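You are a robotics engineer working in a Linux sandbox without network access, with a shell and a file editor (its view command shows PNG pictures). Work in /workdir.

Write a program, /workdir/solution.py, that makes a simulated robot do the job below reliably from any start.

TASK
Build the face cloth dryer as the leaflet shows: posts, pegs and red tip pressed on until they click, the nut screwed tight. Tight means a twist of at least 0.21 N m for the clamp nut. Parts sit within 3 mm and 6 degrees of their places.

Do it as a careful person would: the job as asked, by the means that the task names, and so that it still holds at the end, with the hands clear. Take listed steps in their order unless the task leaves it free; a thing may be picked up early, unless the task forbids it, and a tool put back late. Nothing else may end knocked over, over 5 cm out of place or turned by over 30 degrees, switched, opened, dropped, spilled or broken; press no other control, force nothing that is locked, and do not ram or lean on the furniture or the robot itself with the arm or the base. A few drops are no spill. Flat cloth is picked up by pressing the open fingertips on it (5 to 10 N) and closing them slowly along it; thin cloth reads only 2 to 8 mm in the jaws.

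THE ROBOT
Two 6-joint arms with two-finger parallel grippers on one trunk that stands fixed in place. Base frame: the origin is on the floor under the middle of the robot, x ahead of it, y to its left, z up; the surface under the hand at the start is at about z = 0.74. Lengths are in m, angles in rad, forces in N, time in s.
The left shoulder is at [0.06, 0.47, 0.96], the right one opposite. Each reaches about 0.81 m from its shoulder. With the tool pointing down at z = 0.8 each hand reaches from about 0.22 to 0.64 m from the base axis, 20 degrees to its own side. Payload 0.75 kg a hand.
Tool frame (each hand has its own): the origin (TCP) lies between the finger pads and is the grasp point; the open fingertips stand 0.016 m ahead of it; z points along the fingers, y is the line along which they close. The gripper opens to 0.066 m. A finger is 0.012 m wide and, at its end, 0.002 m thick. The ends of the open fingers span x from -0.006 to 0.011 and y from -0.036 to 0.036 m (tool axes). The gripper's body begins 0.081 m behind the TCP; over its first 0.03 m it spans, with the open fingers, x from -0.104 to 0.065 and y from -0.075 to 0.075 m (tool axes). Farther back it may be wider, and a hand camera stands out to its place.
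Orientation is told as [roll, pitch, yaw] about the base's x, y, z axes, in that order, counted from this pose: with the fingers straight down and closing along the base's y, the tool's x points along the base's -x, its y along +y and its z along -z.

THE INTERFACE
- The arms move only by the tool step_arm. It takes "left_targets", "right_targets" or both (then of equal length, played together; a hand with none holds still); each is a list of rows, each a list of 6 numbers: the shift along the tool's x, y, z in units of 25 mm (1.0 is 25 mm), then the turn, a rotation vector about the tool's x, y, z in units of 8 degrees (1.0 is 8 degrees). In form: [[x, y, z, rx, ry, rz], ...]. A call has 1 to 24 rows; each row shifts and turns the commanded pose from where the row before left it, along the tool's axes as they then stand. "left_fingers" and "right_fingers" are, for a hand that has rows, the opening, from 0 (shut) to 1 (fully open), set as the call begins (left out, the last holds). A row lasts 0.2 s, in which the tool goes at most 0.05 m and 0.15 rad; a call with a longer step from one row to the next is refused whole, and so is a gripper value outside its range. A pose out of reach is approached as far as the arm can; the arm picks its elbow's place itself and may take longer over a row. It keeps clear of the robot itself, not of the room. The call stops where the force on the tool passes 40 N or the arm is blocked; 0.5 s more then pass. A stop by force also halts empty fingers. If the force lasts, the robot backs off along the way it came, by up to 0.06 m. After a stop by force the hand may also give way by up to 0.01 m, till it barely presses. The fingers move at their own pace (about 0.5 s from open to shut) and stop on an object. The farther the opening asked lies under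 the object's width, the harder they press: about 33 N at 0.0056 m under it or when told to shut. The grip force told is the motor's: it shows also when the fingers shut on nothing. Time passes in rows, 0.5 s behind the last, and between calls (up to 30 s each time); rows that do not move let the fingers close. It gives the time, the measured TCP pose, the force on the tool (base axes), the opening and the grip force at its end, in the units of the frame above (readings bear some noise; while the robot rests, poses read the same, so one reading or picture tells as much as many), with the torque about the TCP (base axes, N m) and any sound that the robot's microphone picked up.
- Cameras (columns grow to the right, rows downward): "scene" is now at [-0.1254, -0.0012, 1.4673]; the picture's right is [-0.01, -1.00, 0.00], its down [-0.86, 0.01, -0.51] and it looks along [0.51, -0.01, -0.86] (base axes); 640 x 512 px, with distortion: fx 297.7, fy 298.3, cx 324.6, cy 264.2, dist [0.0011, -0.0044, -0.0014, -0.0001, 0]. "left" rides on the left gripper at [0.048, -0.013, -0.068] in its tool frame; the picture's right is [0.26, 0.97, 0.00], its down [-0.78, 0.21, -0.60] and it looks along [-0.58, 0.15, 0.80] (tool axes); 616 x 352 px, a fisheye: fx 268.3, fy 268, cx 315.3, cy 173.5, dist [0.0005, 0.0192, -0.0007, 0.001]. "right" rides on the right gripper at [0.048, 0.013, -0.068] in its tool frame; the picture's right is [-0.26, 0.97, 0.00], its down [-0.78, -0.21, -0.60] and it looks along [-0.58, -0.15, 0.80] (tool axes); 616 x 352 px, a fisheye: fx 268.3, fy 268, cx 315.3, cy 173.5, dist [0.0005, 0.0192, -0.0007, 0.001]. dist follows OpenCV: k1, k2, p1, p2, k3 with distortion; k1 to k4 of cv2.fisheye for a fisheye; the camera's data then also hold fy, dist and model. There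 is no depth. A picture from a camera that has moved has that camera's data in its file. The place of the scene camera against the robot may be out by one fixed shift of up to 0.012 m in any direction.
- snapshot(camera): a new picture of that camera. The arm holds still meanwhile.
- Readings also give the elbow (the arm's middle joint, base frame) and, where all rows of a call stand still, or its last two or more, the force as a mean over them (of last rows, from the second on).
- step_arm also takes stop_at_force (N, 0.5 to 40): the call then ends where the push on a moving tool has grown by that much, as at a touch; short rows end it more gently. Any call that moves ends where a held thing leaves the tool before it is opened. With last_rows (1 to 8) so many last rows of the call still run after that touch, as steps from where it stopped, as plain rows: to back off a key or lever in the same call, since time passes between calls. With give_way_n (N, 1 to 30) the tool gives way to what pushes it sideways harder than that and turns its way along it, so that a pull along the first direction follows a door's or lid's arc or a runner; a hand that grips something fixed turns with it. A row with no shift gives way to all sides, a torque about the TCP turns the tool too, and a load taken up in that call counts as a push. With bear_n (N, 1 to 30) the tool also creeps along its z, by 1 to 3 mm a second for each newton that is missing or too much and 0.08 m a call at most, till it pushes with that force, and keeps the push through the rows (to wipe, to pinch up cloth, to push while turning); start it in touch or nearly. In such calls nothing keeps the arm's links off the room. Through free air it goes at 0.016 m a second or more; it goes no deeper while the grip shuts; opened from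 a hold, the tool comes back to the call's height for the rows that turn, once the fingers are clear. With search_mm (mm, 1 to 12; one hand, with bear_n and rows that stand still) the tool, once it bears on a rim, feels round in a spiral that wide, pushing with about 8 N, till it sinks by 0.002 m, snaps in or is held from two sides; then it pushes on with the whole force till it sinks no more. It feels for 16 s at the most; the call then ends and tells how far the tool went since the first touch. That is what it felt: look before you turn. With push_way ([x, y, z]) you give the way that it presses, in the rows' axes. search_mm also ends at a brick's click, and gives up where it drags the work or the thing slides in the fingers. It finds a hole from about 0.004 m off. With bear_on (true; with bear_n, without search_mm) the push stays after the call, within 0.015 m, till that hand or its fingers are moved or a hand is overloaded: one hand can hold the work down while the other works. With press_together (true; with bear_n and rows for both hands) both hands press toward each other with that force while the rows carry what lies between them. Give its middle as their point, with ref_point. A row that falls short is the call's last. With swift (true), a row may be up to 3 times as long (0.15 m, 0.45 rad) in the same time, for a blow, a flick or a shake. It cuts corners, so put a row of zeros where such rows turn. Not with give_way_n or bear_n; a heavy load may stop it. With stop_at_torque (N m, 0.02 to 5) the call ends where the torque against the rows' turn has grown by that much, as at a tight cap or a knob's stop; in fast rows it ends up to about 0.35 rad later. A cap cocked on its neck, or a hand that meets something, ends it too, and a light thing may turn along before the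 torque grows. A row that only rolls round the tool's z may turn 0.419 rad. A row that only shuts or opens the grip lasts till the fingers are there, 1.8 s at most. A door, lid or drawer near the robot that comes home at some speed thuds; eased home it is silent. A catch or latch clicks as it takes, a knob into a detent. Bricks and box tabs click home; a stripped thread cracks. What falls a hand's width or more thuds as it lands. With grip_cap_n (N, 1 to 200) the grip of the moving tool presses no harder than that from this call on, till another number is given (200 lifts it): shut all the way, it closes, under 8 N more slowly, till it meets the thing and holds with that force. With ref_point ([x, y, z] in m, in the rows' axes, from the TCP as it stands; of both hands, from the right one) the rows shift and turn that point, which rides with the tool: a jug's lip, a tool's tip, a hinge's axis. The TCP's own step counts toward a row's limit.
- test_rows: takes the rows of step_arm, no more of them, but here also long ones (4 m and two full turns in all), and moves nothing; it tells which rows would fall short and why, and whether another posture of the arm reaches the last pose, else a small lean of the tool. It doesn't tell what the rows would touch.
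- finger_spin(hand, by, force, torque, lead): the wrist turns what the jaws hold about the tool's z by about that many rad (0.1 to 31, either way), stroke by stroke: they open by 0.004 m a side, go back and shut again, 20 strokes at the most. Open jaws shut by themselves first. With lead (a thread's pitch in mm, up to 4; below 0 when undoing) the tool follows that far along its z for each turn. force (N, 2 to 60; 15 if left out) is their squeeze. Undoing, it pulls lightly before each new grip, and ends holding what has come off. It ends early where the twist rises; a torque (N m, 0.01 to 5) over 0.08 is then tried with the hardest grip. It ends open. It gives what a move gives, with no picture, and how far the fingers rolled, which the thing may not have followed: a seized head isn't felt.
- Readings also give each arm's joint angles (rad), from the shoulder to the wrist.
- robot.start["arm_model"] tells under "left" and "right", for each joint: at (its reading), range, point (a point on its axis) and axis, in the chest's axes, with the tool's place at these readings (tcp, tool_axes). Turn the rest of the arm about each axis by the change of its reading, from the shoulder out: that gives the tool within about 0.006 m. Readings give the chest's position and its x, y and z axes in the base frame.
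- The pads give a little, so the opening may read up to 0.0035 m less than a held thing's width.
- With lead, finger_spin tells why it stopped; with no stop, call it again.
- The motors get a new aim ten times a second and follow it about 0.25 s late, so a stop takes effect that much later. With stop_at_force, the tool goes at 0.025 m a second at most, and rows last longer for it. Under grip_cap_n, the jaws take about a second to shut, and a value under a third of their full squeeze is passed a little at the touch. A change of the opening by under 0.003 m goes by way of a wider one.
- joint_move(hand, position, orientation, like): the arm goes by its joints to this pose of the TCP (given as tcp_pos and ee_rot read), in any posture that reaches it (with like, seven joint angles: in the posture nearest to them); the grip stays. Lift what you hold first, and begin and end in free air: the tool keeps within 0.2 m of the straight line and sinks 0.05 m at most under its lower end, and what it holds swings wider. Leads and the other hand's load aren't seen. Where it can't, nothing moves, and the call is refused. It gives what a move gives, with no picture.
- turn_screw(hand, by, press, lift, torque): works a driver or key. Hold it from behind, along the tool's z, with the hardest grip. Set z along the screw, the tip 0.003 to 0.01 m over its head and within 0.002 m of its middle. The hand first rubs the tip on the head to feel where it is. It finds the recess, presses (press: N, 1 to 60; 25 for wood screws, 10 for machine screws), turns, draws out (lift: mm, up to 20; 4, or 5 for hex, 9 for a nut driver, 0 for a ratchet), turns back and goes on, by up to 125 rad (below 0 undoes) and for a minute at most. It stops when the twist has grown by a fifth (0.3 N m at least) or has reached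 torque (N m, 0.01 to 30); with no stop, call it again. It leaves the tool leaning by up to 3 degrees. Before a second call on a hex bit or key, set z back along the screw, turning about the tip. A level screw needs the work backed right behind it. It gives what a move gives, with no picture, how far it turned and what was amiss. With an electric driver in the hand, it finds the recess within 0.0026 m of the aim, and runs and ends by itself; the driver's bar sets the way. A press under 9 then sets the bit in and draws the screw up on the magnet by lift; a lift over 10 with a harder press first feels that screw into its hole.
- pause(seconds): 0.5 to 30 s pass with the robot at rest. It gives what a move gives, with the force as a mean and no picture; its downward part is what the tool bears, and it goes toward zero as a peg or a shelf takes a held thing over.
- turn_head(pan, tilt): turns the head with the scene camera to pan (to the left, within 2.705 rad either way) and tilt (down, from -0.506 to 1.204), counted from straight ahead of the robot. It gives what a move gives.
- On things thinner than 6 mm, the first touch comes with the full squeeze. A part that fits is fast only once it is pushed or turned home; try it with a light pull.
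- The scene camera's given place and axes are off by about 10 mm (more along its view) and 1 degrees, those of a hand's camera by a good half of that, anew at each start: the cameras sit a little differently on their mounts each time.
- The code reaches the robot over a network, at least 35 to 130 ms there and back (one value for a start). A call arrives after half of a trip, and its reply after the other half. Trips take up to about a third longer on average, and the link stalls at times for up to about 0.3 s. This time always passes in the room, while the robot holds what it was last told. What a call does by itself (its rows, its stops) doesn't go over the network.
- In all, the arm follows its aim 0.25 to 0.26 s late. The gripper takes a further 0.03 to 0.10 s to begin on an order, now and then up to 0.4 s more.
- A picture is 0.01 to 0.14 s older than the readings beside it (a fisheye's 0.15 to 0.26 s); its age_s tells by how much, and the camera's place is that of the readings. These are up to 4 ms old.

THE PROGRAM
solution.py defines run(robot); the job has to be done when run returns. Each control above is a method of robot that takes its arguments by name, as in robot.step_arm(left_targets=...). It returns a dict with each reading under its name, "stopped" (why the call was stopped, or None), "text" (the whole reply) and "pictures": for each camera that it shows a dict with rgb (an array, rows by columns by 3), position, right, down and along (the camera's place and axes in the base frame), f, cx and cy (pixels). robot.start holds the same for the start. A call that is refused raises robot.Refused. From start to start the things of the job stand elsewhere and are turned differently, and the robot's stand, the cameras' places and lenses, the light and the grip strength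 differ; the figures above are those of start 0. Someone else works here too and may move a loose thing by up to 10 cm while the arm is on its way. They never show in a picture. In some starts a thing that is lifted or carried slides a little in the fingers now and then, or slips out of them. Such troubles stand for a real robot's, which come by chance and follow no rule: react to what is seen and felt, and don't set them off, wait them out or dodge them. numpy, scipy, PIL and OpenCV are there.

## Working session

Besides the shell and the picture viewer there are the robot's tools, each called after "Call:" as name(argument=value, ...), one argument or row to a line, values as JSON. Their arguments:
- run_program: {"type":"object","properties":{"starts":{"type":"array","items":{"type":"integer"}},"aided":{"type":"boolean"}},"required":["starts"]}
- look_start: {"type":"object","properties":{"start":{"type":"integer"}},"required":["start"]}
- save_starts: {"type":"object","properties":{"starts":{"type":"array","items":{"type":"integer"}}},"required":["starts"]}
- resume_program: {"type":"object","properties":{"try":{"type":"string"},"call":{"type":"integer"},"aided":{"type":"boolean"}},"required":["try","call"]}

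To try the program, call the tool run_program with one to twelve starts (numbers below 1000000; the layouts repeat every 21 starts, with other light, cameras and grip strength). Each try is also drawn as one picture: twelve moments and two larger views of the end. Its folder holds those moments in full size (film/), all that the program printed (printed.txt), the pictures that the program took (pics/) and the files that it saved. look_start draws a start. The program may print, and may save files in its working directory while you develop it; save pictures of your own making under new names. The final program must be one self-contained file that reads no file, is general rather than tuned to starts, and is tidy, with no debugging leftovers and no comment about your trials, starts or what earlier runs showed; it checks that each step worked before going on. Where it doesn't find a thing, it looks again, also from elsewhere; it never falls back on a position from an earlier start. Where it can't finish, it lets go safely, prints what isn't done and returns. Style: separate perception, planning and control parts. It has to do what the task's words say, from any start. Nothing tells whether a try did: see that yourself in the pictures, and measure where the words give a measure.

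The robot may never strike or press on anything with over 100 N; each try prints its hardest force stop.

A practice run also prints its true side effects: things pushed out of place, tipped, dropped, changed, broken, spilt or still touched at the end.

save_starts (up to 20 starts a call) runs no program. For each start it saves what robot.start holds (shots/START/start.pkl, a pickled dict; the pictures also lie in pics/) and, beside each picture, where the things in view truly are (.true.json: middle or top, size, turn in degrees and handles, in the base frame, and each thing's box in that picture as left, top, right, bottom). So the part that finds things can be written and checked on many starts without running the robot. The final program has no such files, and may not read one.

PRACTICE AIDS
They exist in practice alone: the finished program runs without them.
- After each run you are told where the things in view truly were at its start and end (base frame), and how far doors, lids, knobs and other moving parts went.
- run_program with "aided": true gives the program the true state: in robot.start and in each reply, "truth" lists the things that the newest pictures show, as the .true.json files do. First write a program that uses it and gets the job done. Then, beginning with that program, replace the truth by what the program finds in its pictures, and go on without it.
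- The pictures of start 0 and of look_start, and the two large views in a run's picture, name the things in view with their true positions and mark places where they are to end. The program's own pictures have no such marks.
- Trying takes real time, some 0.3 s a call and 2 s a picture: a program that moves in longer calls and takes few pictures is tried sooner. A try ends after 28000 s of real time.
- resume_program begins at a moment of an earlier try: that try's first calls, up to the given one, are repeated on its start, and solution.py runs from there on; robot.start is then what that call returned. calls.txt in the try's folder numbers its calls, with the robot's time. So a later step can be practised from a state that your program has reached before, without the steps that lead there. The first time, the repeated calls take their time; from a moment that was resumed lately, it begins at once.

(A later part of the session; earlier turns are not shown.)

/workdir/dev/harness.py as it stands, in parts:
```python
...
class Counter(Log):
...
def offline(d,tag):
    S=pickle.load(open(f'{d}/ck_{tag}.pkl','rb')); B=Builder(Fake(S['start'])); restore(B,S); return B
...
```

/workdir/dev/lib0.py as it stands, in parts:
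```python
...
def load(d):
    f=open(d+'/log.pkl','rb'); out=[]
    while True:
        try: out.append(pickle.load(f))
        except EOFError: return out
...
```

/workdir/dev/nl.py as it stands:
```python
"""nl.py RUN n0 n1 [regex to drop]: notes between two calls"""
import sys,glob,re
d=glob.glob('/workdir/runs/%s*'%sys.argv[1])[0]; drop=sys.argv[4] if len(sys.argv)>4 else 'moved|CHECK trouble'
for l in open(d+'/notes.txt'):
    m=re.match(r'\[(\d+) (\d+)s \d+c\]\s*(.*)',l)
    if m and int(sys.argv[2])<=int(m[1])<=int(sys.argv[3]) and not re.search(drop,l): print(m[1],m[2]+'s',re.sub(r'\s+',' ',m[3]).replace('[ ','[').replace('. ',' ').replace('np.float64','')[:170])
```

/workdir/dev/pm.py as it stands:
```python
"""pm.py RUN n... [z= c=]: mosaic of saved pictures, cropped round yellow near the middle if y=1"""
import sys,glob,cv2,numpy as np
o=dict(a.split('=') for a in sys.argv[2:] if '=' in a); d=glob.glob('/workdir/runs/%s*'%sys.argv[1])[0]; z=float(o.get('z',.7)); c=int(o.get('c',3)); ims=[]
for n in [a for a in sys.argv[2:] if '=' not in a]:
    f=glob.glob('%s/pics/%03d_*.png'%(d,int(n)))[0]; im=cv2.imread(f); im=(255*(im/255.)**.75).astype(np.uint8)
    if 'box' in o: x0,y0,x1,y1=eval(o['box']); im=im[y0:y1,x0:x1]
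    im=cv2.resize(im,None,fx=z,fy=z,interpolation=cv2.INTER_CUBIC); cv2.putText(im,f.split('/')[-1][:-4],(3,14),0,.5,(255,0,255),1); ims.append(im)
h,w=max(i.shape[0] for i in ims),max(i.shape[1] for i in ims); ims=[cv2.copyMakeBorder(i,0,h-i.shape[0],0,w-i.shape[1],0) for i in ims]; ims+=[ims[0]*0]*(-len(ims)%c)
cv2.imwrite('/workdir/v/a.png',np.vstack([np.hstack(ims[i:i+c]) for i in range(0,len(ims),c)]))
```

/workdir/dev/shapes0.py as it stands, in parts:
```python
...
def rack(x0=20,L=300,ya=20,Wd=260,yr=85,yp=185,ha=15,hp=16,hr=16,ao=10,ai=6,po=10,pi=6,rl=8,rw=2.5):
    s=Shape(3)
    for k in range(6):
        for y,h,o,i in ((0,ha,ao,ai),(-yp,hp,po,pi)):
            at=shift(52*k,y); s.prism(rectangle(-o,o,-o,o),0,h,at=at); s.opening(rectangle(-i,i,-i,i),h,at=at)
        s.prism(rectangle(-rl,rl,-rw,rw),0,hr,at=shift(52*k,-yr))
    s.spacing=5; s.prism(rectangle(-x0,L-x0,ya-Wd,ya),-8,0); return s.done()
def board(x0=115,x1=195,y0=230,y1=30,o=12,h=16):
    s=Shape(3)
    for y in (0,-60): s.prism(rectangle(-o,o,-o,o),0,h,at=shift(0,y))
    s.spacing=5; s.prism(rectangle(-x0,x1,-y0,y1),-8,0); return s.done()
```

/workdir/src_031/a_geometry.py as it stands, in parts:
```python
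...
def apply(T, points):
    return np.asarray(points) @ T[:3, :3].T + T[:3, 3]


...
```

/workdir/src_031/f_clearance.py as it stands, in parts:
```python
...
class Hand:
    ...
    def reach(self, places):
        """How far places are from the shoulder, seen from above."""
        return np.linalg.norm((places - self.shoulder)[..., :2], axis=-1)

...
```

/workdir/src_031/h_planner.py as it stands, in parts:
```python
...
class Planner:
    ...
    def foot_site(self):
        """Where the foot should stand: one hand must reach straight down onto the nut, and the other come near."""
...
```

View /workdir/shots/19/pics/000_scene.png

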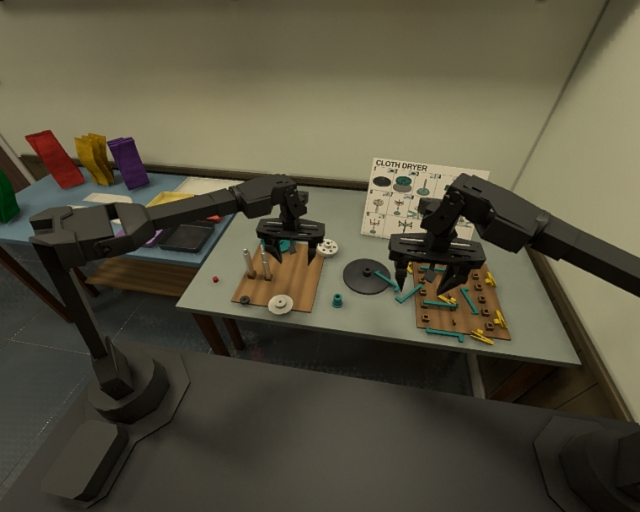

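```bash
cd /workdir/dev; cat > t114.py <<'EOF'
from harness import *
import glob,re
seen={}
for f in sorted(glob.glob('/workdir/runs/*/ck_survey.pkl')):
    s=int(re.search(r'start(\d+)',f)[1]); seen[s%21]=f
for k,f in sorted(seen.items()):
    try: B=offline(f.rsplit('/',1)[0],'survey')
    except Exception as e: print(k,'ERR',e); continue
    W=B.world; site=B.planner.foot_site()
    rc=apply(W.rack.pose,np.array([W.rack.shape.low[0],W.rack.shape.high[1],0])); bc=apply(W.board.pose,W.board.shape.low*[1,1,0])
    print(k,f.split('/')[3],'edge %.3f'%W.front_edge,'rack corner',rc[:2],'board corner',bc[:2],'site',site[:2],'reach %.3f'%min(h.reach(site) for h in W.hands),'margin %.3f'%(site[0]-W.front_edge))
import json
for s in range(20):
    t=json.load(open(f'/workdir/shots/{s}/pics/000_scene.true.json')); 
    if s==0: print([x.get('name') for x in (t if isinstance(t,list) else t.get('things',t))])
    break
EOF
python t114.py; grep -h -B1 -E "step_arm.*snap" ../runs/031_start{16,17,18,34,35}/notes.txt | head -5;  python - <<'EOF'
import re,glob,collections
for name in ('peg',):
  c=collections.Counter()
  for f in glob.glob('/workdir/runs/031_start*/notes.txt'):
    last=None
    for l in open(f):
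        m=re.search(r'push +(\d+)',l)
        if m: last=int(m[1])
        m=re.search(r'RESULT (\w+( \w+)?) clicks (\d)',l)
        if m: c[(m[1],last)]+=1
  print(sorted(c.items()))
EOF
```

```text
0 027_start0 edge 0.303 rack corner [ 0.349 -0.234] board corner [0.35  0.099] site [ 0.393 -0.132] reach 0.474 margin 0.090
1 031_start22 edge 0.261 rack corner [ 0.306 -0.181] board corner [0.306 0.151] site [0.341 0.062] reach 0.495 margin 0.080
2 026_start2 edge 0.256 rack corner [ 0.304 -0.182] board corner [0.302 0.152] site [0.342 0.063] reach 0.495 margin 0.086
3 027_start3 edge 0.261 rack corner [ 0.312 -0.232] board corner [0.31  0.101] site [ 0.351 -0.096] reach 0.474 margin 0.090
4 026_start4 edge 0.257 rack corner [ 0.302 -0.284] board corner [0.304 0.049] site [ 0.347 -0.092] reach 0.474 margin 0.090
5 026_start5 edge 0.252 rack corner [ 0.301 -0.181] board corner [0.319 0.157] site [0.342 0.067] reach 0.492 margin 0.090
6 026_start6 edge 0.257 rack corner [ 0.307 -0.177] board corner [0.309 0.192] site [0.347 0.093] reach 0.474 margin 0.090
7 027_start7 edge 0.309 rack corner [ 0.356 -0.233] board corner [0.376 0.093] site [ 0.399 -0.137] reach 0.475 margin 0.090
8 021_start8 edge 0.306 rack corner [ 0.353 -0.234] board corner [0.368 0.094] site [ 0.396 -0.136] reach 0.474 margin 0.090
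9 020_start9 edge 0.252 rack corner [ 0.298 -0.381] board corner [ 0.298 -0.061] site [ 0.342 -0.15 ] reach 0.427 margin 0.090
10 029_start10 edge 0.357 rack corner [ 0.402 -0.265] board corner [0.382 0.115] site [ 0.447 -0.175] reach 0.487 margin 0.090
11 020_start11 edge 0.301 rack corner [ 0.347 -0.236] board corner [0.353 0.163] site [ 0.391 -0.13 ] reach 0.475 margin 0.090
12 031_start33 edge 0.356 rack corner [ 0.401 -0.236] board corner [0.422 0.08 ] site [ 0.436 -0.148] reach 0.494 margin 0.080
13 031_start34 edge 0.264 rack corner [ 0.311 -0.182] board corner [0.369 0.168] site [0.354 0.081] reach 0.488 margin 0.090
14 031_start35 edge 0.259 rack corner [ 0.308 -0.18 ] board corner [0.329 0.153] site [0.341 0.063] reach 0.495 margin 0.082
15 031_start36 edge 0.303 rack corner [ 0.35  -0.228] board corner [0.35  0.104] site [ 0.393 -0.133] reach 0.474 margin 0.090
16 031_start16 edge 0.308 rack corner [ 0.357 -0.228] board corner [0.353 0.103] site [ 0.398 -0.137] reach 0.474 margin 0.090
17 031_start17 edge 0.259 rack corner [ 0.307 -0.181] board corner [0.308 0.151] site [0.339 0.062] reach 0.494 margin 0.080
18 031_start18 edge 0.257 rack corner [ 0.306 -0.281] board corner [0.304 0.052] site [ 0.363 -0.1  ] reach 0.479 margin 0.106
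19 031_start19 edge 0.369 rack corner [ 0.417 -0.183] board corner [0.418 0.15 ] site [ 0.439 -0.093] reach 0.535 margin 0.070
['dryer foot', 'drip dish', 'arm hub', 'dryer arm', 'dryer arm', 'dryer arm', 'dryer arm', 'dryer arm', 'dryer arm', 'hub cover', 'short post', 'post coupler', 'threaded post', 'hanging peg', 'hanging peg', 'hanging peg']
[270 509s 90c]   push  4 [ 1.9 -3.3  7.4 -0.7 -0.2 -0.4]
[271 512s 90c]       step_arm ['heard: snap']
--
[307 565s 94c]   push  4 [ 0.4 -0.3  1.4 -0.  -0.7 -0.2]
[308 568s 94c]       step_arm ['heard: snap']
[(('arm', 8), 52), (('arm', 13), 1), (('coupler', 4), 9), (('cover', 8), 8), (('dish', 8), 9), (('hub', 8), 9), (('nut', 8), 16), (('peg', 4), 30), (('peg', 8), 5), (('peg', 26), 1), (('red tip', 4), 3), (('red tip', 8), 2), (('red tip', 19), 1), (('short post', 4), 7), (('short post', 8), 2), (('threaded post', 4), 8), (('threaded post', 8), 1)]
```

```bash
cd /workdir/dev; python nl.py 031_start34 109 127; python t92.py 031_start34 112 127 | cut -c1-200;  python nl.py 031_start35 125 164; python t92.py 031_start35 128 164 | cut -c1-200; python t92.py 031_start19 250 271 | cut -c1-200; sed -n 266,282p ../src/k_task.py
```

```text
109 236s look foot 0.91 [-0.2 0 0 0.3 -0.4 -9.2]
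109 236s site [0.354 0.081 0.74 ] from [0.501 -0.019 0.74 ] [0.488, 0.624]
112 238s look foot 0.93 [0 0.1 0.3 -0 -0.1 -0.1]
115 243s grip foot right miss [-0.8 0.6 1.2] width 29.0/29.2
127 258s foot 0.91 [0.333 0.094 0.74 ]
127 258s site [0.333 0.094 0.74 ] from [0.333 0.094 0.74 ] [0.465, 0.626]
127 258s CHECK foot
127 258s pick dish 0.05 left [[0.01, 0.18]]
113 step_arm right t=240.2 [ 0.782  0.857  1.26   0.044  0.525 -0.024] [0.4952, -0.0318, 0.7799] F [-10.6, -9.3, 2.8] op 0.0378  
114 step_arm right t=241.6 [ 0.782  0.899  1.211  0.042  0.536 -0.019] [0.4999, -0.0271, 0.77] F [-10.1, -9.3, 3.1] op 0.0378  
115 step_arm right t=242.6 [ 0.78   0.899  1.211  0.042  0.536 -0.019] [0.5004, -0.0277, 0.7701] F [-5.0, -4.8, 3.5] op 0.029  
116 step_arm right t=246.3 [ 1.035  0.899  1.21  -0.293  0.588  0.557] [0.4027, 0.0449, 0.7698] F [-0.7, -19.5, 4.7] op 0.0291  
117 step_arm right t=247.3 [ 1.042  0.899  1.208 -0.291  0.593  0.562] [0.3988, 0.0469, 0.7698] F [6.8, -14.4, -1.1] op 0.0291  
118 step_arm right t=248.2 [ 1.105  0.899  1.21  -0.281  0.588  0.545] [0.365, 0.0684, 0.7698] F [6.4, -6.2, -0.1] op 0.029  
119 step_arm right t=249.2 [ 1.105  0.899  1.21  -0.281  0.588  0.545] [0.3649, 0.0683, 0.7698] F [11.7, 1.8, -6.5] op 0.029  
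120 step_arm right t=250.1 [ 1.105  0.895  1.218 -0.283  0.578  0.546] [0.3649, 0.0681, 0.7698] F [17.5, 11.0, -5.7] op 0.029  
121 step_arm right t=251.1 [ 1.105  0.895  1.218 -0.284  0.576  0.548] [0.3646, 0.0681, 0.7698] F [13.6, 1.5, -6.0] op 0.029  
122 step_arm right t=252.0 [ 1.107  0.895  1.218 -0.279  0.579  0.546] [0.3633, 0.0684, 0.7698] F [8.7, -7.8, -5.0] op 0.029  
123 step_arm right t=253.0 [ 1.157  0.895  1.218 -0.276  0.581  0.548] [0.335, 0.0828, 0.7698] F [7.5, -1.6, -2.9] op 0.029  
124 step_arm right t=254.1 [ 1.157  0.895  1.216 -0.274  0.581  0.545] [0.3348, 0.0833, 0.7698] F [3.6, 11.1, -3.5] op 0.029  
125 step_arm right t=255.9 [ 1.157  0.895  1.216 -0.274  0.581  0.545] [0.3348, 0.0833, 0.7698] F [-0.3, 1.0, -0.5] op 0.0449  
126 step_arm right t=257.5 [ 1.168  0.77   1.333 -0.271  0.592  0.553] [0.3226, 0.0686, 0.805] F [6.1, 13.7, -5.3] op 0.0449  
126 270s look foot 0.78 [0.6 2 1.5 0.3 -0.4 -0.1]
131 276s grip foot right miss [-1.1 0.3 0.6] width 29.8/29.2
137 286s step_arm ['stopped in row 2 (right hand): the arm was blocked; the commanded pose is now the measured one']
142 291s foot 0.77 [0.368 0.053 0.742]
142 291s site [0.341 0.063 0.74 ] from [0.368 0.053 0.742] [0.495, 0.603]
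146 295s look foot 0.83 [-0.7 0 0.1 -0.3 0.6 0.5]
153 302s grip foot right miss [-2.9 1 -2.2] width 28.9/29.2
164 314s foot 0.77 [0.332 0.069 0.742]
164 314s site [0.332 0.069 0.742] from [0.332 0.069 0.742] [0.484, 0.604]
164 314s CHECK foot
164 314s pick dish 0.05 left [[0.01, 0.11]]
128 joint_move right t=272.9 [ 0.737  0.883  1.206  0.054  0.553 -0.058] [0.5197, -0.0456, 0.78] F [-2.2, -1.3, -0.4] op 0.038  
129 step_arm right t=274.3 [ 0.737  0.923  1.166  0.056  0.55  -0.068] [0.5245, -0.0408, 0.7701] F [-10.5, -9.9, 3.0] op 0.038  
130 joint_move right t=275.0 [ 0.737  0.923  1.161  0.056  0.56  -0.058] [0.5241, -0.0409, 0.7709] F [1.9, 1.9, -0.8] op 0.038  
131 step_arm right t=276.0 [ 0.735  0.923  1.161  0.056  0.56  -0.061] [0.5252, -0.0414, 0.7708] F [-5.7, -4.0, -0.3] op 0.0298  
132 step_arm right t=280.4 [ 1.031  0.838  1.328 -0.367  0.532  0.648] [0.3995, 0.0271, 0.7736] F [3.5, -16.2, 4.2] op 0.0299  
133 step_arm right t=281.3 [ 1.07   0.838  1.326 -0.365  0.536  0.649] [0.3802, 0.0395, 0.7737] F [3.8, -11.4, 1.5] op 0.0299  
134 step_arm right t=282.3 [ 1.086  0.838  1.326 -0.363  0.536  0.648] [0.3723, 0.0445, 0.7736] F [4.7, -15.4, 0.2] op 0.0298  
135 step_arm right t=283.3 [ 1.086  0.838  1.326 -0.365  0.534  0.649] [0.3722, 0.0446, 0.7736] F [11.5, -4.0, 2.5] op 0.0298  
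136 step_arm right t=284.2 [ 1.086  0.836  1.33  -0.367  0.531  0.651] [0.3722, 0.0446, 0.7736] F [13.6, -3.8, 4.3] op 0.0298  
137 step_arm right t=285.6 [ 1.087  0.84   1.326 -0.374  0.532  0.66 ] [0.3725, 0.0447, 0.7731] F [2.7, 5.4, 0.4] op 0.0299 stopped in row 2 (right hand): 
138 joint_move right t=286.4 [ 1.086  0.84   1.325 -0.367  0.534  0.654] [0.3724, 0.0447, 0.7732] F [-3.3, -8.5, -1.9] op 0.0298  
139 step_arm right t=287.3 [ 1.086  0.84   1.325 -0.367  0.536  0.653] [0.3724, 0.0447, 0.7732] F [-3.7, -7.6, -2.1] op 0.0298  
140 step_arm right t=289.1 [ 1.086  0.84   1.325 -0.368  0.532  0.654] [0.3725, 0.0449, 0.7731] F [0.3, 1.7, -0.1] op 0.0448  
141 step_arm right t=290.7 [ 1.1    0.717  1.435 -0.37   0.546  0.66 ] [0.3576, 0.0322, 0.8075] F [5.7, 11.2, -5.9] op 0.0448  
143 step_arm right t=292.3 [ 1.1    0.644  1.415 -0.314  0.628  0.593] [0.3573, 0.0334, 0.8495] F [1.0, 1.8, -5.4] op 0.0448  
144 step_arm right t=293.6 [1.028 0.745 1.258 0.01  0.813 0.021] [0.36, 0.0304, 0.8248] F [-6.3, -11.1, 1.6] op 0.0448  
145 step_arm right t=295.0 [1.028 0.745 1.257 0.007 0.819 0.023] [0.3601, 0.0294, 0.8245] F [-1.4, -0.9, 0.4] op 0.0658  
147 step_arm right t=296.8 [1.03  0.88  1.15  0.012 0.799 0.01 ] [0.3676, 0.0448, 0.7825] F [-5.6, -10.6, 2.8] op 0.0377  
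148 joint_move right t=297.6 [1.028 0.88  1.148 0.012 0.812 0.01 ] [0.3668, 0.0435, 0.7821] F [0.1, -0.2, -5.5] op 0.0377  
149 joint_move right t=298.4 [1.028 0.88  1.14  0.005 0.815 0.023] [0.3691, 0.0443, 0.7849] F [5.7, 8.6, -6.4] op 0.0377  
150 step_arm right t=299.8 [1.03  0.908 1.126 0.019 0.785 0.003] [0.3693, 0.0502, 0.7747] F [-4.2, -6.0, 3.7] op 0.0377  
151 joint_move right t=300.5 [1.03  0.909 1.124 0.019 0.803 0.007] [0.3679, 0.0474, 0.7731] F [-3.4, -5.9, -1.3] op 0.0377  
152 joint_move right t=301.3 [1.028 0.909 1.114 0.019 0.808 0.009] [0.3702, 0.0487, 0.776] F [-3.9, -6.2, -0.4] op 0.0377  
153 step_arm right t=302.2 [1.026 0.909 1.115 0.019 0.803 0.007] [0.3711, 0.049, 0.7763] F [2.0, 4.8, 0.9] op 0.0289  
154 step_arm right t=303.6 [ 1.035  0.901  1.133 -0.019  0.784  0.054] [0.371, 0.0483, 0.7768] F [16.3, 17.3, -8.6] op 0.0288  
155 step_arm right t=304.6 [ 1.035  0.897  1.141 -0.021  0.775  0.059] [0.3707, 0.048, 0.777] F [18.3, 11.3, -6.1] op 0.0288  
156 step_arm right t=305.5 [ 1.037  0.895  1.141 -0.014  0.782  0.068] [0.3684, 0.0477, 0.7772] F [14.0, 1.8, -5.8] op 0.0292  
157 step_arm right t=306.5 [ 1.045  0.894  1.14  -0.012  0.794  0.079] [0.3633, 0.0492, 0.7773] F [7.3, -8.4, -2.8] op 0.0292  
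158 step_arm right t=307.4 [ 1.045  0.894  1.14  -0.012  0.794  0.079] [0.363, 0.0493, 0.7774] F [7.5, -9.8, -2.9] op 0.0291  
159 step_arm right t=308.4 [ 1.045  0.894  1.141 -0.012  0.792  0.079] [0.3628, 0.0494, 0.7775] F [16.1, -0.5, 0.7] op 0.0291  
160 step_arm right t=309.4 [ 1.094  0.892  1.141 -0.005  0.792  0.079] [0.3361, 0.064, 0.7774] F [9.6, -1.7, -1.7] op 0.0292  
161 step_arm right t=310.5 [ 1.096  0.894  1.141 -0.005  0.789  0.079] [0.3357, 0.0647, 0.7772] F [2.0, 4.2, -2.6] op 0.0291  
162 step_arm right t=311.9 [ 1.096  0.894  1.143 -0.005  0.789  0.079] [0.3356, 0.0647, 0.7772] F [0.2, 0.4, -0.4] op 0.0445  
163 step_arm right t=313.5 [ 1.094  0.784  1.213 -0.005  0.819  0.077] [0.3314, 0.0549, 0.8167] F [6.7, 12.4, -5.3] op 0.0445  
251 step_arm right t=496.6 [ 0.784  1.056  1.049 -1.038  0.417  1.311] [0.5943, -0.0351, 0.7757] F [-6.7, -8.1, 5.8] op 0.0379  
252 joint_move right t=497.4 [ 0.784  1.056  1.045 -1.045  0.412  1.311] [0.595, -0.0337, 0.777] F [2.0, 3.8, -1.8] op 0.0379  
253 step_arm right t=498.8 [ 0.778  1.105  0.977 -1.011  0.415  1.269] [0.6027, -0.0309, 0.768] F [-9.0, -8.4, 5.4] op 0.0379  
254 step_arm right t=499.8 [ 0.778  1.107  0.972 -0.983  0.417  1.243] [0.6024, -0.0302, 0.7676] F [-11.4, -10.4, 6.5] op 0.0295  
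255 step_arm right t=503.8 [ 0.916  0.691  1.915 -2.108  0.562  2.576] [0.4509, -0.1109, 0.7772] F [14.7, 11.2, -6.7] op 0.029  
256 step_arm right t=504.7 [ 0.916  0.691  1.915 -2.1    0.56   2.569] [0.4509, -0.1111, 0.7772] F [5.7, -0.9, 0.8] op 0.029  
257 step_arm right t=505.7 [ 0.916  0.691  1.915 -2.1    0.56   2.569] [0.4509, -0.1111, 0.7773] F [8.2, -0.5, -0.4] op 0.029  
258 step_arm right t=506.7 [ 0.916  0.691  1.915 -2.1    0.562  2.569] [0.4508, -0.1112, 0.7773] F [9.7, 2.1, -0.7] op 0.029  
259 step_arm right t=507.6 [ 0.916  0.691  1.915 -2.101  0.562  2.571] [0.4508, -0.1112, 0.7773] F [9.3, 1.4, -0.3] op 0.029  
260 step_arm right t=508.6 [ 0.916  0.691  1.916 -2.101  0.562  2.571] [0.4508, -0.1113, 0.7773] F [10.7, 3.0, 1.5] op 0.029  
261 step_arm right t=509.5 [ 0.916  0.691  1.916 -2.101  0.562  2.571] [0.4508, -0.1114, 0.7773] F [13.5, 3.7, -0.2] op 0.029  
262 step_arm right t=510.5 [ 0.916  0.691  1.916 -2.101  0.562  2.571] [0.4507, -0.1114, 0.7772] F [13.9, 2.2, 0.1] op 0.029  
263 step_arm right t=511.5 [ 0.916  0.691  1.916 -2.101  0.562  2.571] [0.4507, -0.1115, 0.7772] F [14.1, 2.7, 0.3] op 0.029  
264 step_arm right t=512.4 [ 0.916  0.691  1.918 -2.108  0.562  2.578] [0.4507, -0.1115, 0.7772] F [15.2, 6.0, 2.3] op 0.029  
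265 step_arm right t=513.4 [ 0.916  0.688  1.918 -2.103  0.557  2.571] [0.4502, -0.1117, 0.7772] F [16.5, 4.2, 0.5] op 0.029  
266 step_arm right t=514.4 [ 0.916  0.688  1.918 -2.103  0.557  2.571] [0.4502, -0.1118, 0.7772] F [17.4, 3.6, 2.7] op 0.029  
267 step_arm right t=515.3 [ 0.916  0.688  1.92  -2.101  0.559  2.571] [0.45, -0.1117, 0.7772] F [18.9, 3.4, 3.7] op 0.029  
268 step_arm right t=516.5 [ 0.916  0.688  1.916 -2.103  0.555  2.573] [0.4498, -0.1105, 0.7774] F [3.0, 3.6, -0.2] op 0.029  
269 step_arm right t=517.4 [ 0.915  0.688  1.918 -2.112  0.557  2.578] [0.4506, -0.1107, 0.7777] F [3.2, 4.3, -1.4] op 0.0448  
270 step_arm right t=519.0 [ 0.955  0.574  2.047 -2.084  0.579  2.585] [0.4221, -0.1245, 0.8005] F [4.5, 5.5, -7.6] op 0.0448  
            own = {receiver: anyhow[receiver], receiver.other: anyhow[receiver] + np.inf}
            if not ((blocking or then > 2.5) and self.ferry(part, own, planner.best_pick([part], own)[0] + planner.REGRASP)):
                return

    def place_foot(self):
        """Slide the foot to where both hands can work on it, once the way is clear."""
        world, foot = self.world, self.world.foot
        for attempt in range(7):
            site = self.planner.foot_site() if attempt < 6 else foot.pose[:3, 3]
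            note("site", site, "from", foot.pose[:3, 3], [round(float(h.reach(site)), 3) for h in world.hands])
            way = (site - foot.pose[:3, 3]) * [1, 1, 0]
            lane = [foot.moved(shift(*way * share) @ foot.pose) for share in np.linspace(0.1, 1, 10)]
            there = np.linalg.norm(way) < 5 * MM
            if there or not attempt or any(in_lane(part, lane) for part in world.loose()):
                for part in world.loose():
                    self.tidy(part, world.finished(site), lane)
            if there:
```

```bash
cd /workdir/dev; python pm.py 031_start19 271 830 z=1.3; grep -n "def rack_shape" -A16 ../src/c_shapes.py; grep -n "def foot_shape" -A8 ../src/c_shapes.py
```

```text
119:def rack_shape():
120-    s = Shape(3)
121-    for k in range(6):
122-        for y in (0, -186):
123-            s.prism(rectangle(-9.85, 9.85, -9.85, 9.85), 0, 15, at=shift(52 * k, y))
124-            s.opening(rectangle(-5.7, 5.7, -5.7, 5.7), 15, at=shift(52 * k, y))
125-        s.prism(rectangle(-7.8, 7.8, -2.8, 2.8), 0, 15, at=shift(52 * k, -85))
126-    s.spacing = 5
127-    s.prism(rectangle(-29, 288, -243.8, 23.9), -8, 0)
128-    return s.done()
129-
130-
131-def board_shape():
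132-    s = Shape(3)
133-    for y in (0, -60):
134-        s.prism(rectangle(-11.8, 11.8, -11.8, 11.8), 0, 15, at=shift(0, y))
135-    s.spacing = 5
7:def foot_shape():
8-    s = Shape(1.5, symmetry=6)
9-    s.cylinder(14.87, 12, 36, 0.3)
10-    s.opening(hexagon(14.15), 36)
11-    s.solid([[*p, z] for radius, z in ((85, 0), (85, 8.7), (22, 12)) for p in regular(28, radius)])
12-    s.spacing = 4
13-    s.cylinder(85, 0, 8.7, 0.5, filled=False)
14-    return s.done()
15-Traceback (most recent call last):
  File "/workdir/dev/pm.py", line 5, in <module>
    f=glob.glob('%s/pics/%03d_*.png'%(d,int(n)))[0]; im=cv2.imread(f); im=(255*(im/255.)**.75).astype(np.uint8)
      ~~~~~~~~~~~~~~~~~~~~~~~~~~~~~~~~~~~~~~~~~~^^^
IndexError: list index out of range
```

View /workdir/v/a.png

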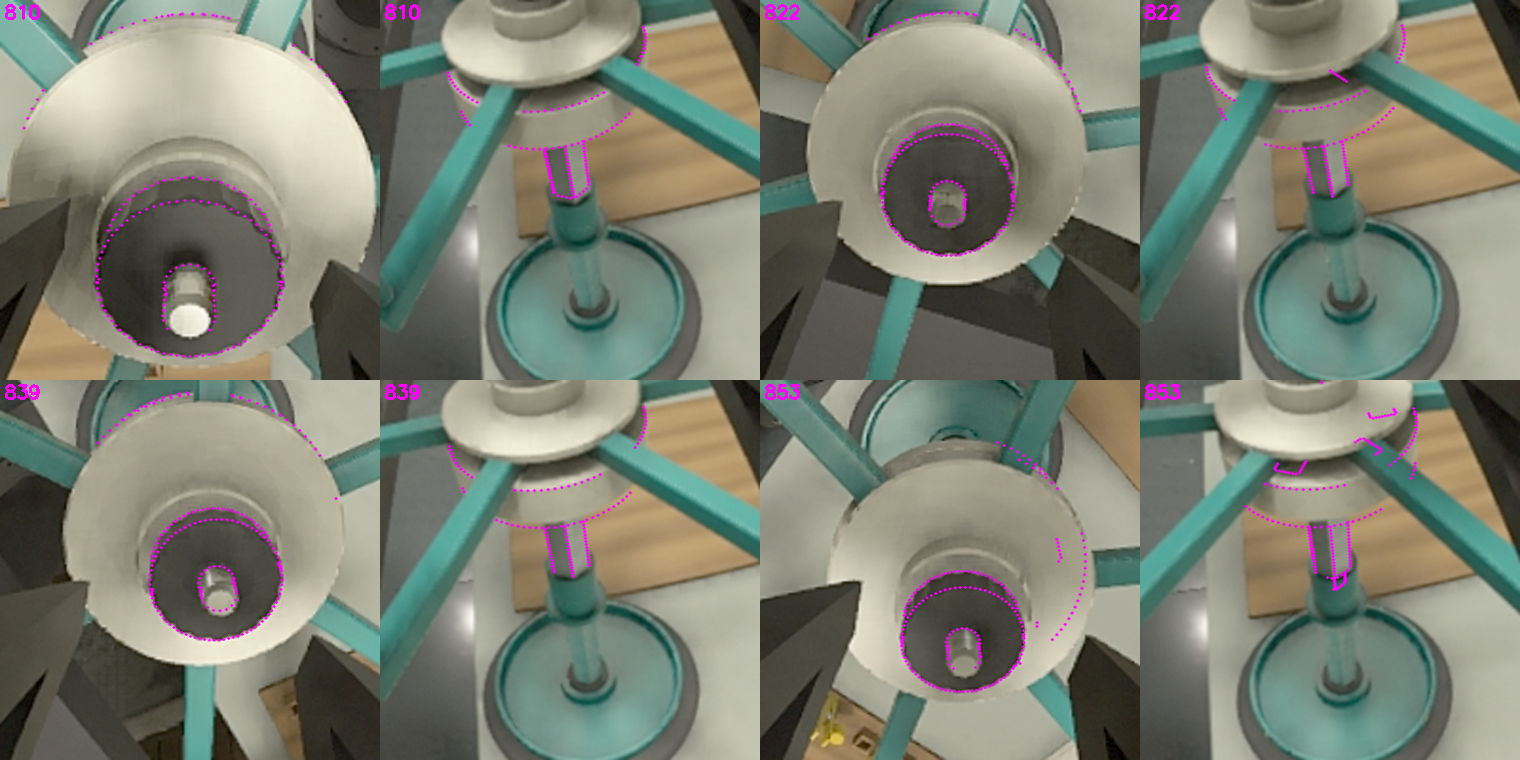

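```bash
cd /workdir/dev; ls ../runs/031_start19/pics | grep png | awk -F_ '$1>=240 && $1<=300 || $1>=825 && $1<=832' | tr '\n' ' '; cat pm.py; grep -iE "rack|board" ../runs/031_start19/printed.txt | head
```

```text
241_right.png 243_right.png 245_right.png 248_right.png 250_right.png 255_right.png 267_right.png 271_right.png 283_right.png 287_right.png 826_right.png 827_left.png 831_right.png 832_left.png """pm.py RUN n... [z= c=]: mosaic of saved pictures, cropped round yellow near the middle if y=1"""
import sys,glob,cv2,numpy as np
o=dict(a.split('=') for a in sys.argv[2:] if '=' in a); d=glob.glob('/workdir/runs/%s*'%sys.argv[1])[0]; z=float(o.get('z',.7)); c=int(o.get('c',3)); ims=[]
for n in [a for a in sys.argv[2:] if '=' not in a]:
    f=glob.glob('%s/pics/%03d_*.png'%(d,int(n)))[0]; im=cv2.imread(f); im=(255*(im/255.)**.75).astype(np.uint8)
    if 'box' in o: x0,y0,x1,y1=eval(o['box']); im=im[y0:y1,x0:x1]
    im=cv2.resize(im,None,fx=z,fy=z,interpolation=cv2.INTER_CUBIC); cv2.putText(im,f.split('/')[-1][:-4],(3,14),0,.5,(255,0,255),1); ims.append(im)
h,w=max(i.shape[0] for i in ims),max(i.shape[1] for i in ims); ims=[cv2.copyMakeBorder(i,0,h-i.shape[0],0,w-i.shape[1],0) for i in ims]; ims+=[ims[0]*0]*(-len(ims)%c)
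cv2.imwrite('/workdir/v/a.png',np.vstack([np.hstack(ims[i:i+c]) for i in range(0,len(ims),c)]))
```

```bash
cd /workdir/dev; python pm.py 031_start19 255 267 271 283 z=1.1 c=2; sed -n '266,270p' ../runs/031_start19/calls.txt | cut -c1-150
```

```text
266 514.4 s step_arm
267 515.3 s step_arm
268 516.5 s step_arm
269 517.4 s step_arm
270 519.0 s step_arm
```

View /workdir/v/a.png

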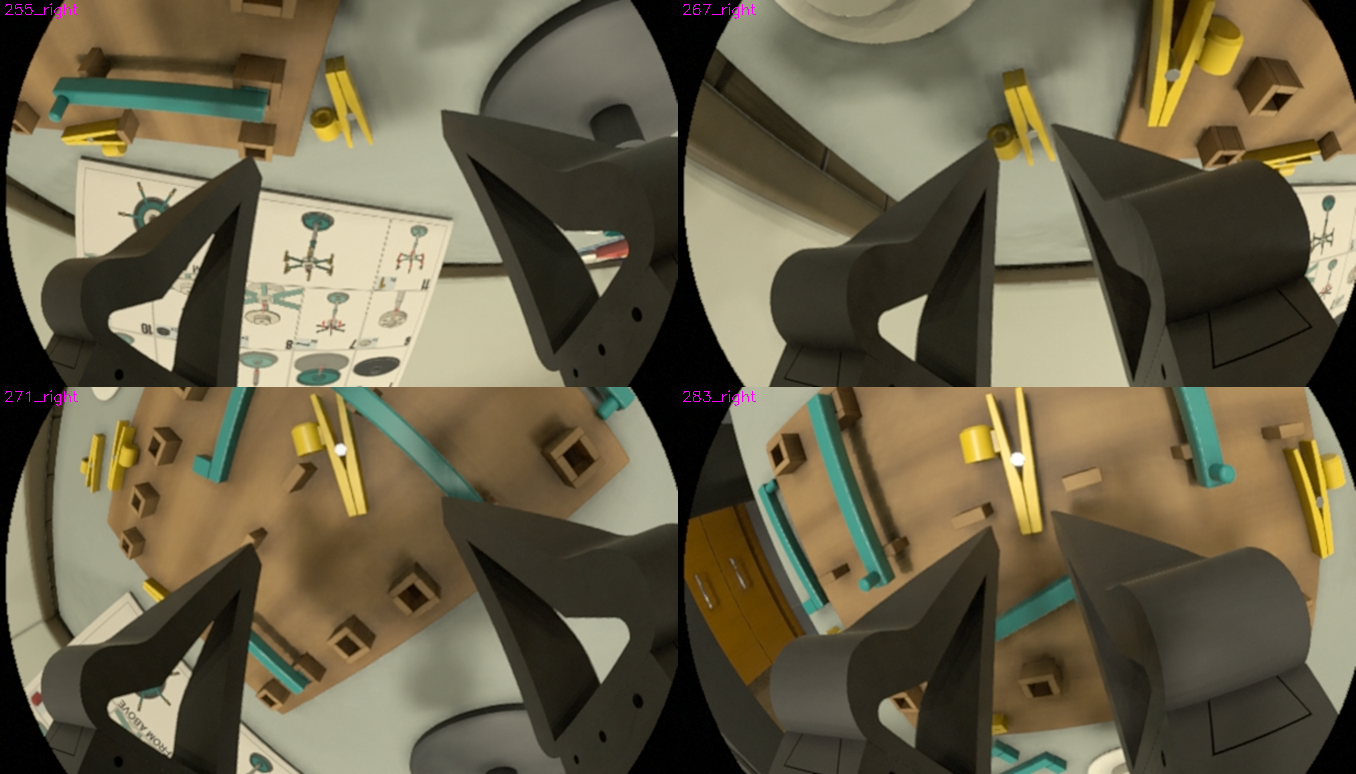

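```bash
cd /workdir/dev; python fv.py 031_start19 271 full=1 z=1.6; python nl.py 031_start19 245 285
```

```text
250 495s look foot 0.89 [-0.3 -1 -0.3 0.2 -1.9 0 ]
254 500s grip foot right miss [0.1 -0.6 -0.1] width 29.5/29.2
271 519s foot 0.69 [0.454 -0.101 0.739]
271 519s site [0.454 -0.101 0.739] from [0.454 -0.101 0.739] [0.694, 0.54]
271 519s tidy dish [0.725 0.345 0.757] later 1.1
271 519s tidy nut [0.421 0.37 0.753] later nan
271 519s CHECK foot
271 519s pick dish 1.13 left [[0.75, 0.0]]
274 531s look dish 0.67 [1.3 -0.2 1.3 -0.2 0.3 0.1]
280 538s grip dish left miss [-0.7 0.3 -1 ] width 38.2/39.5
```

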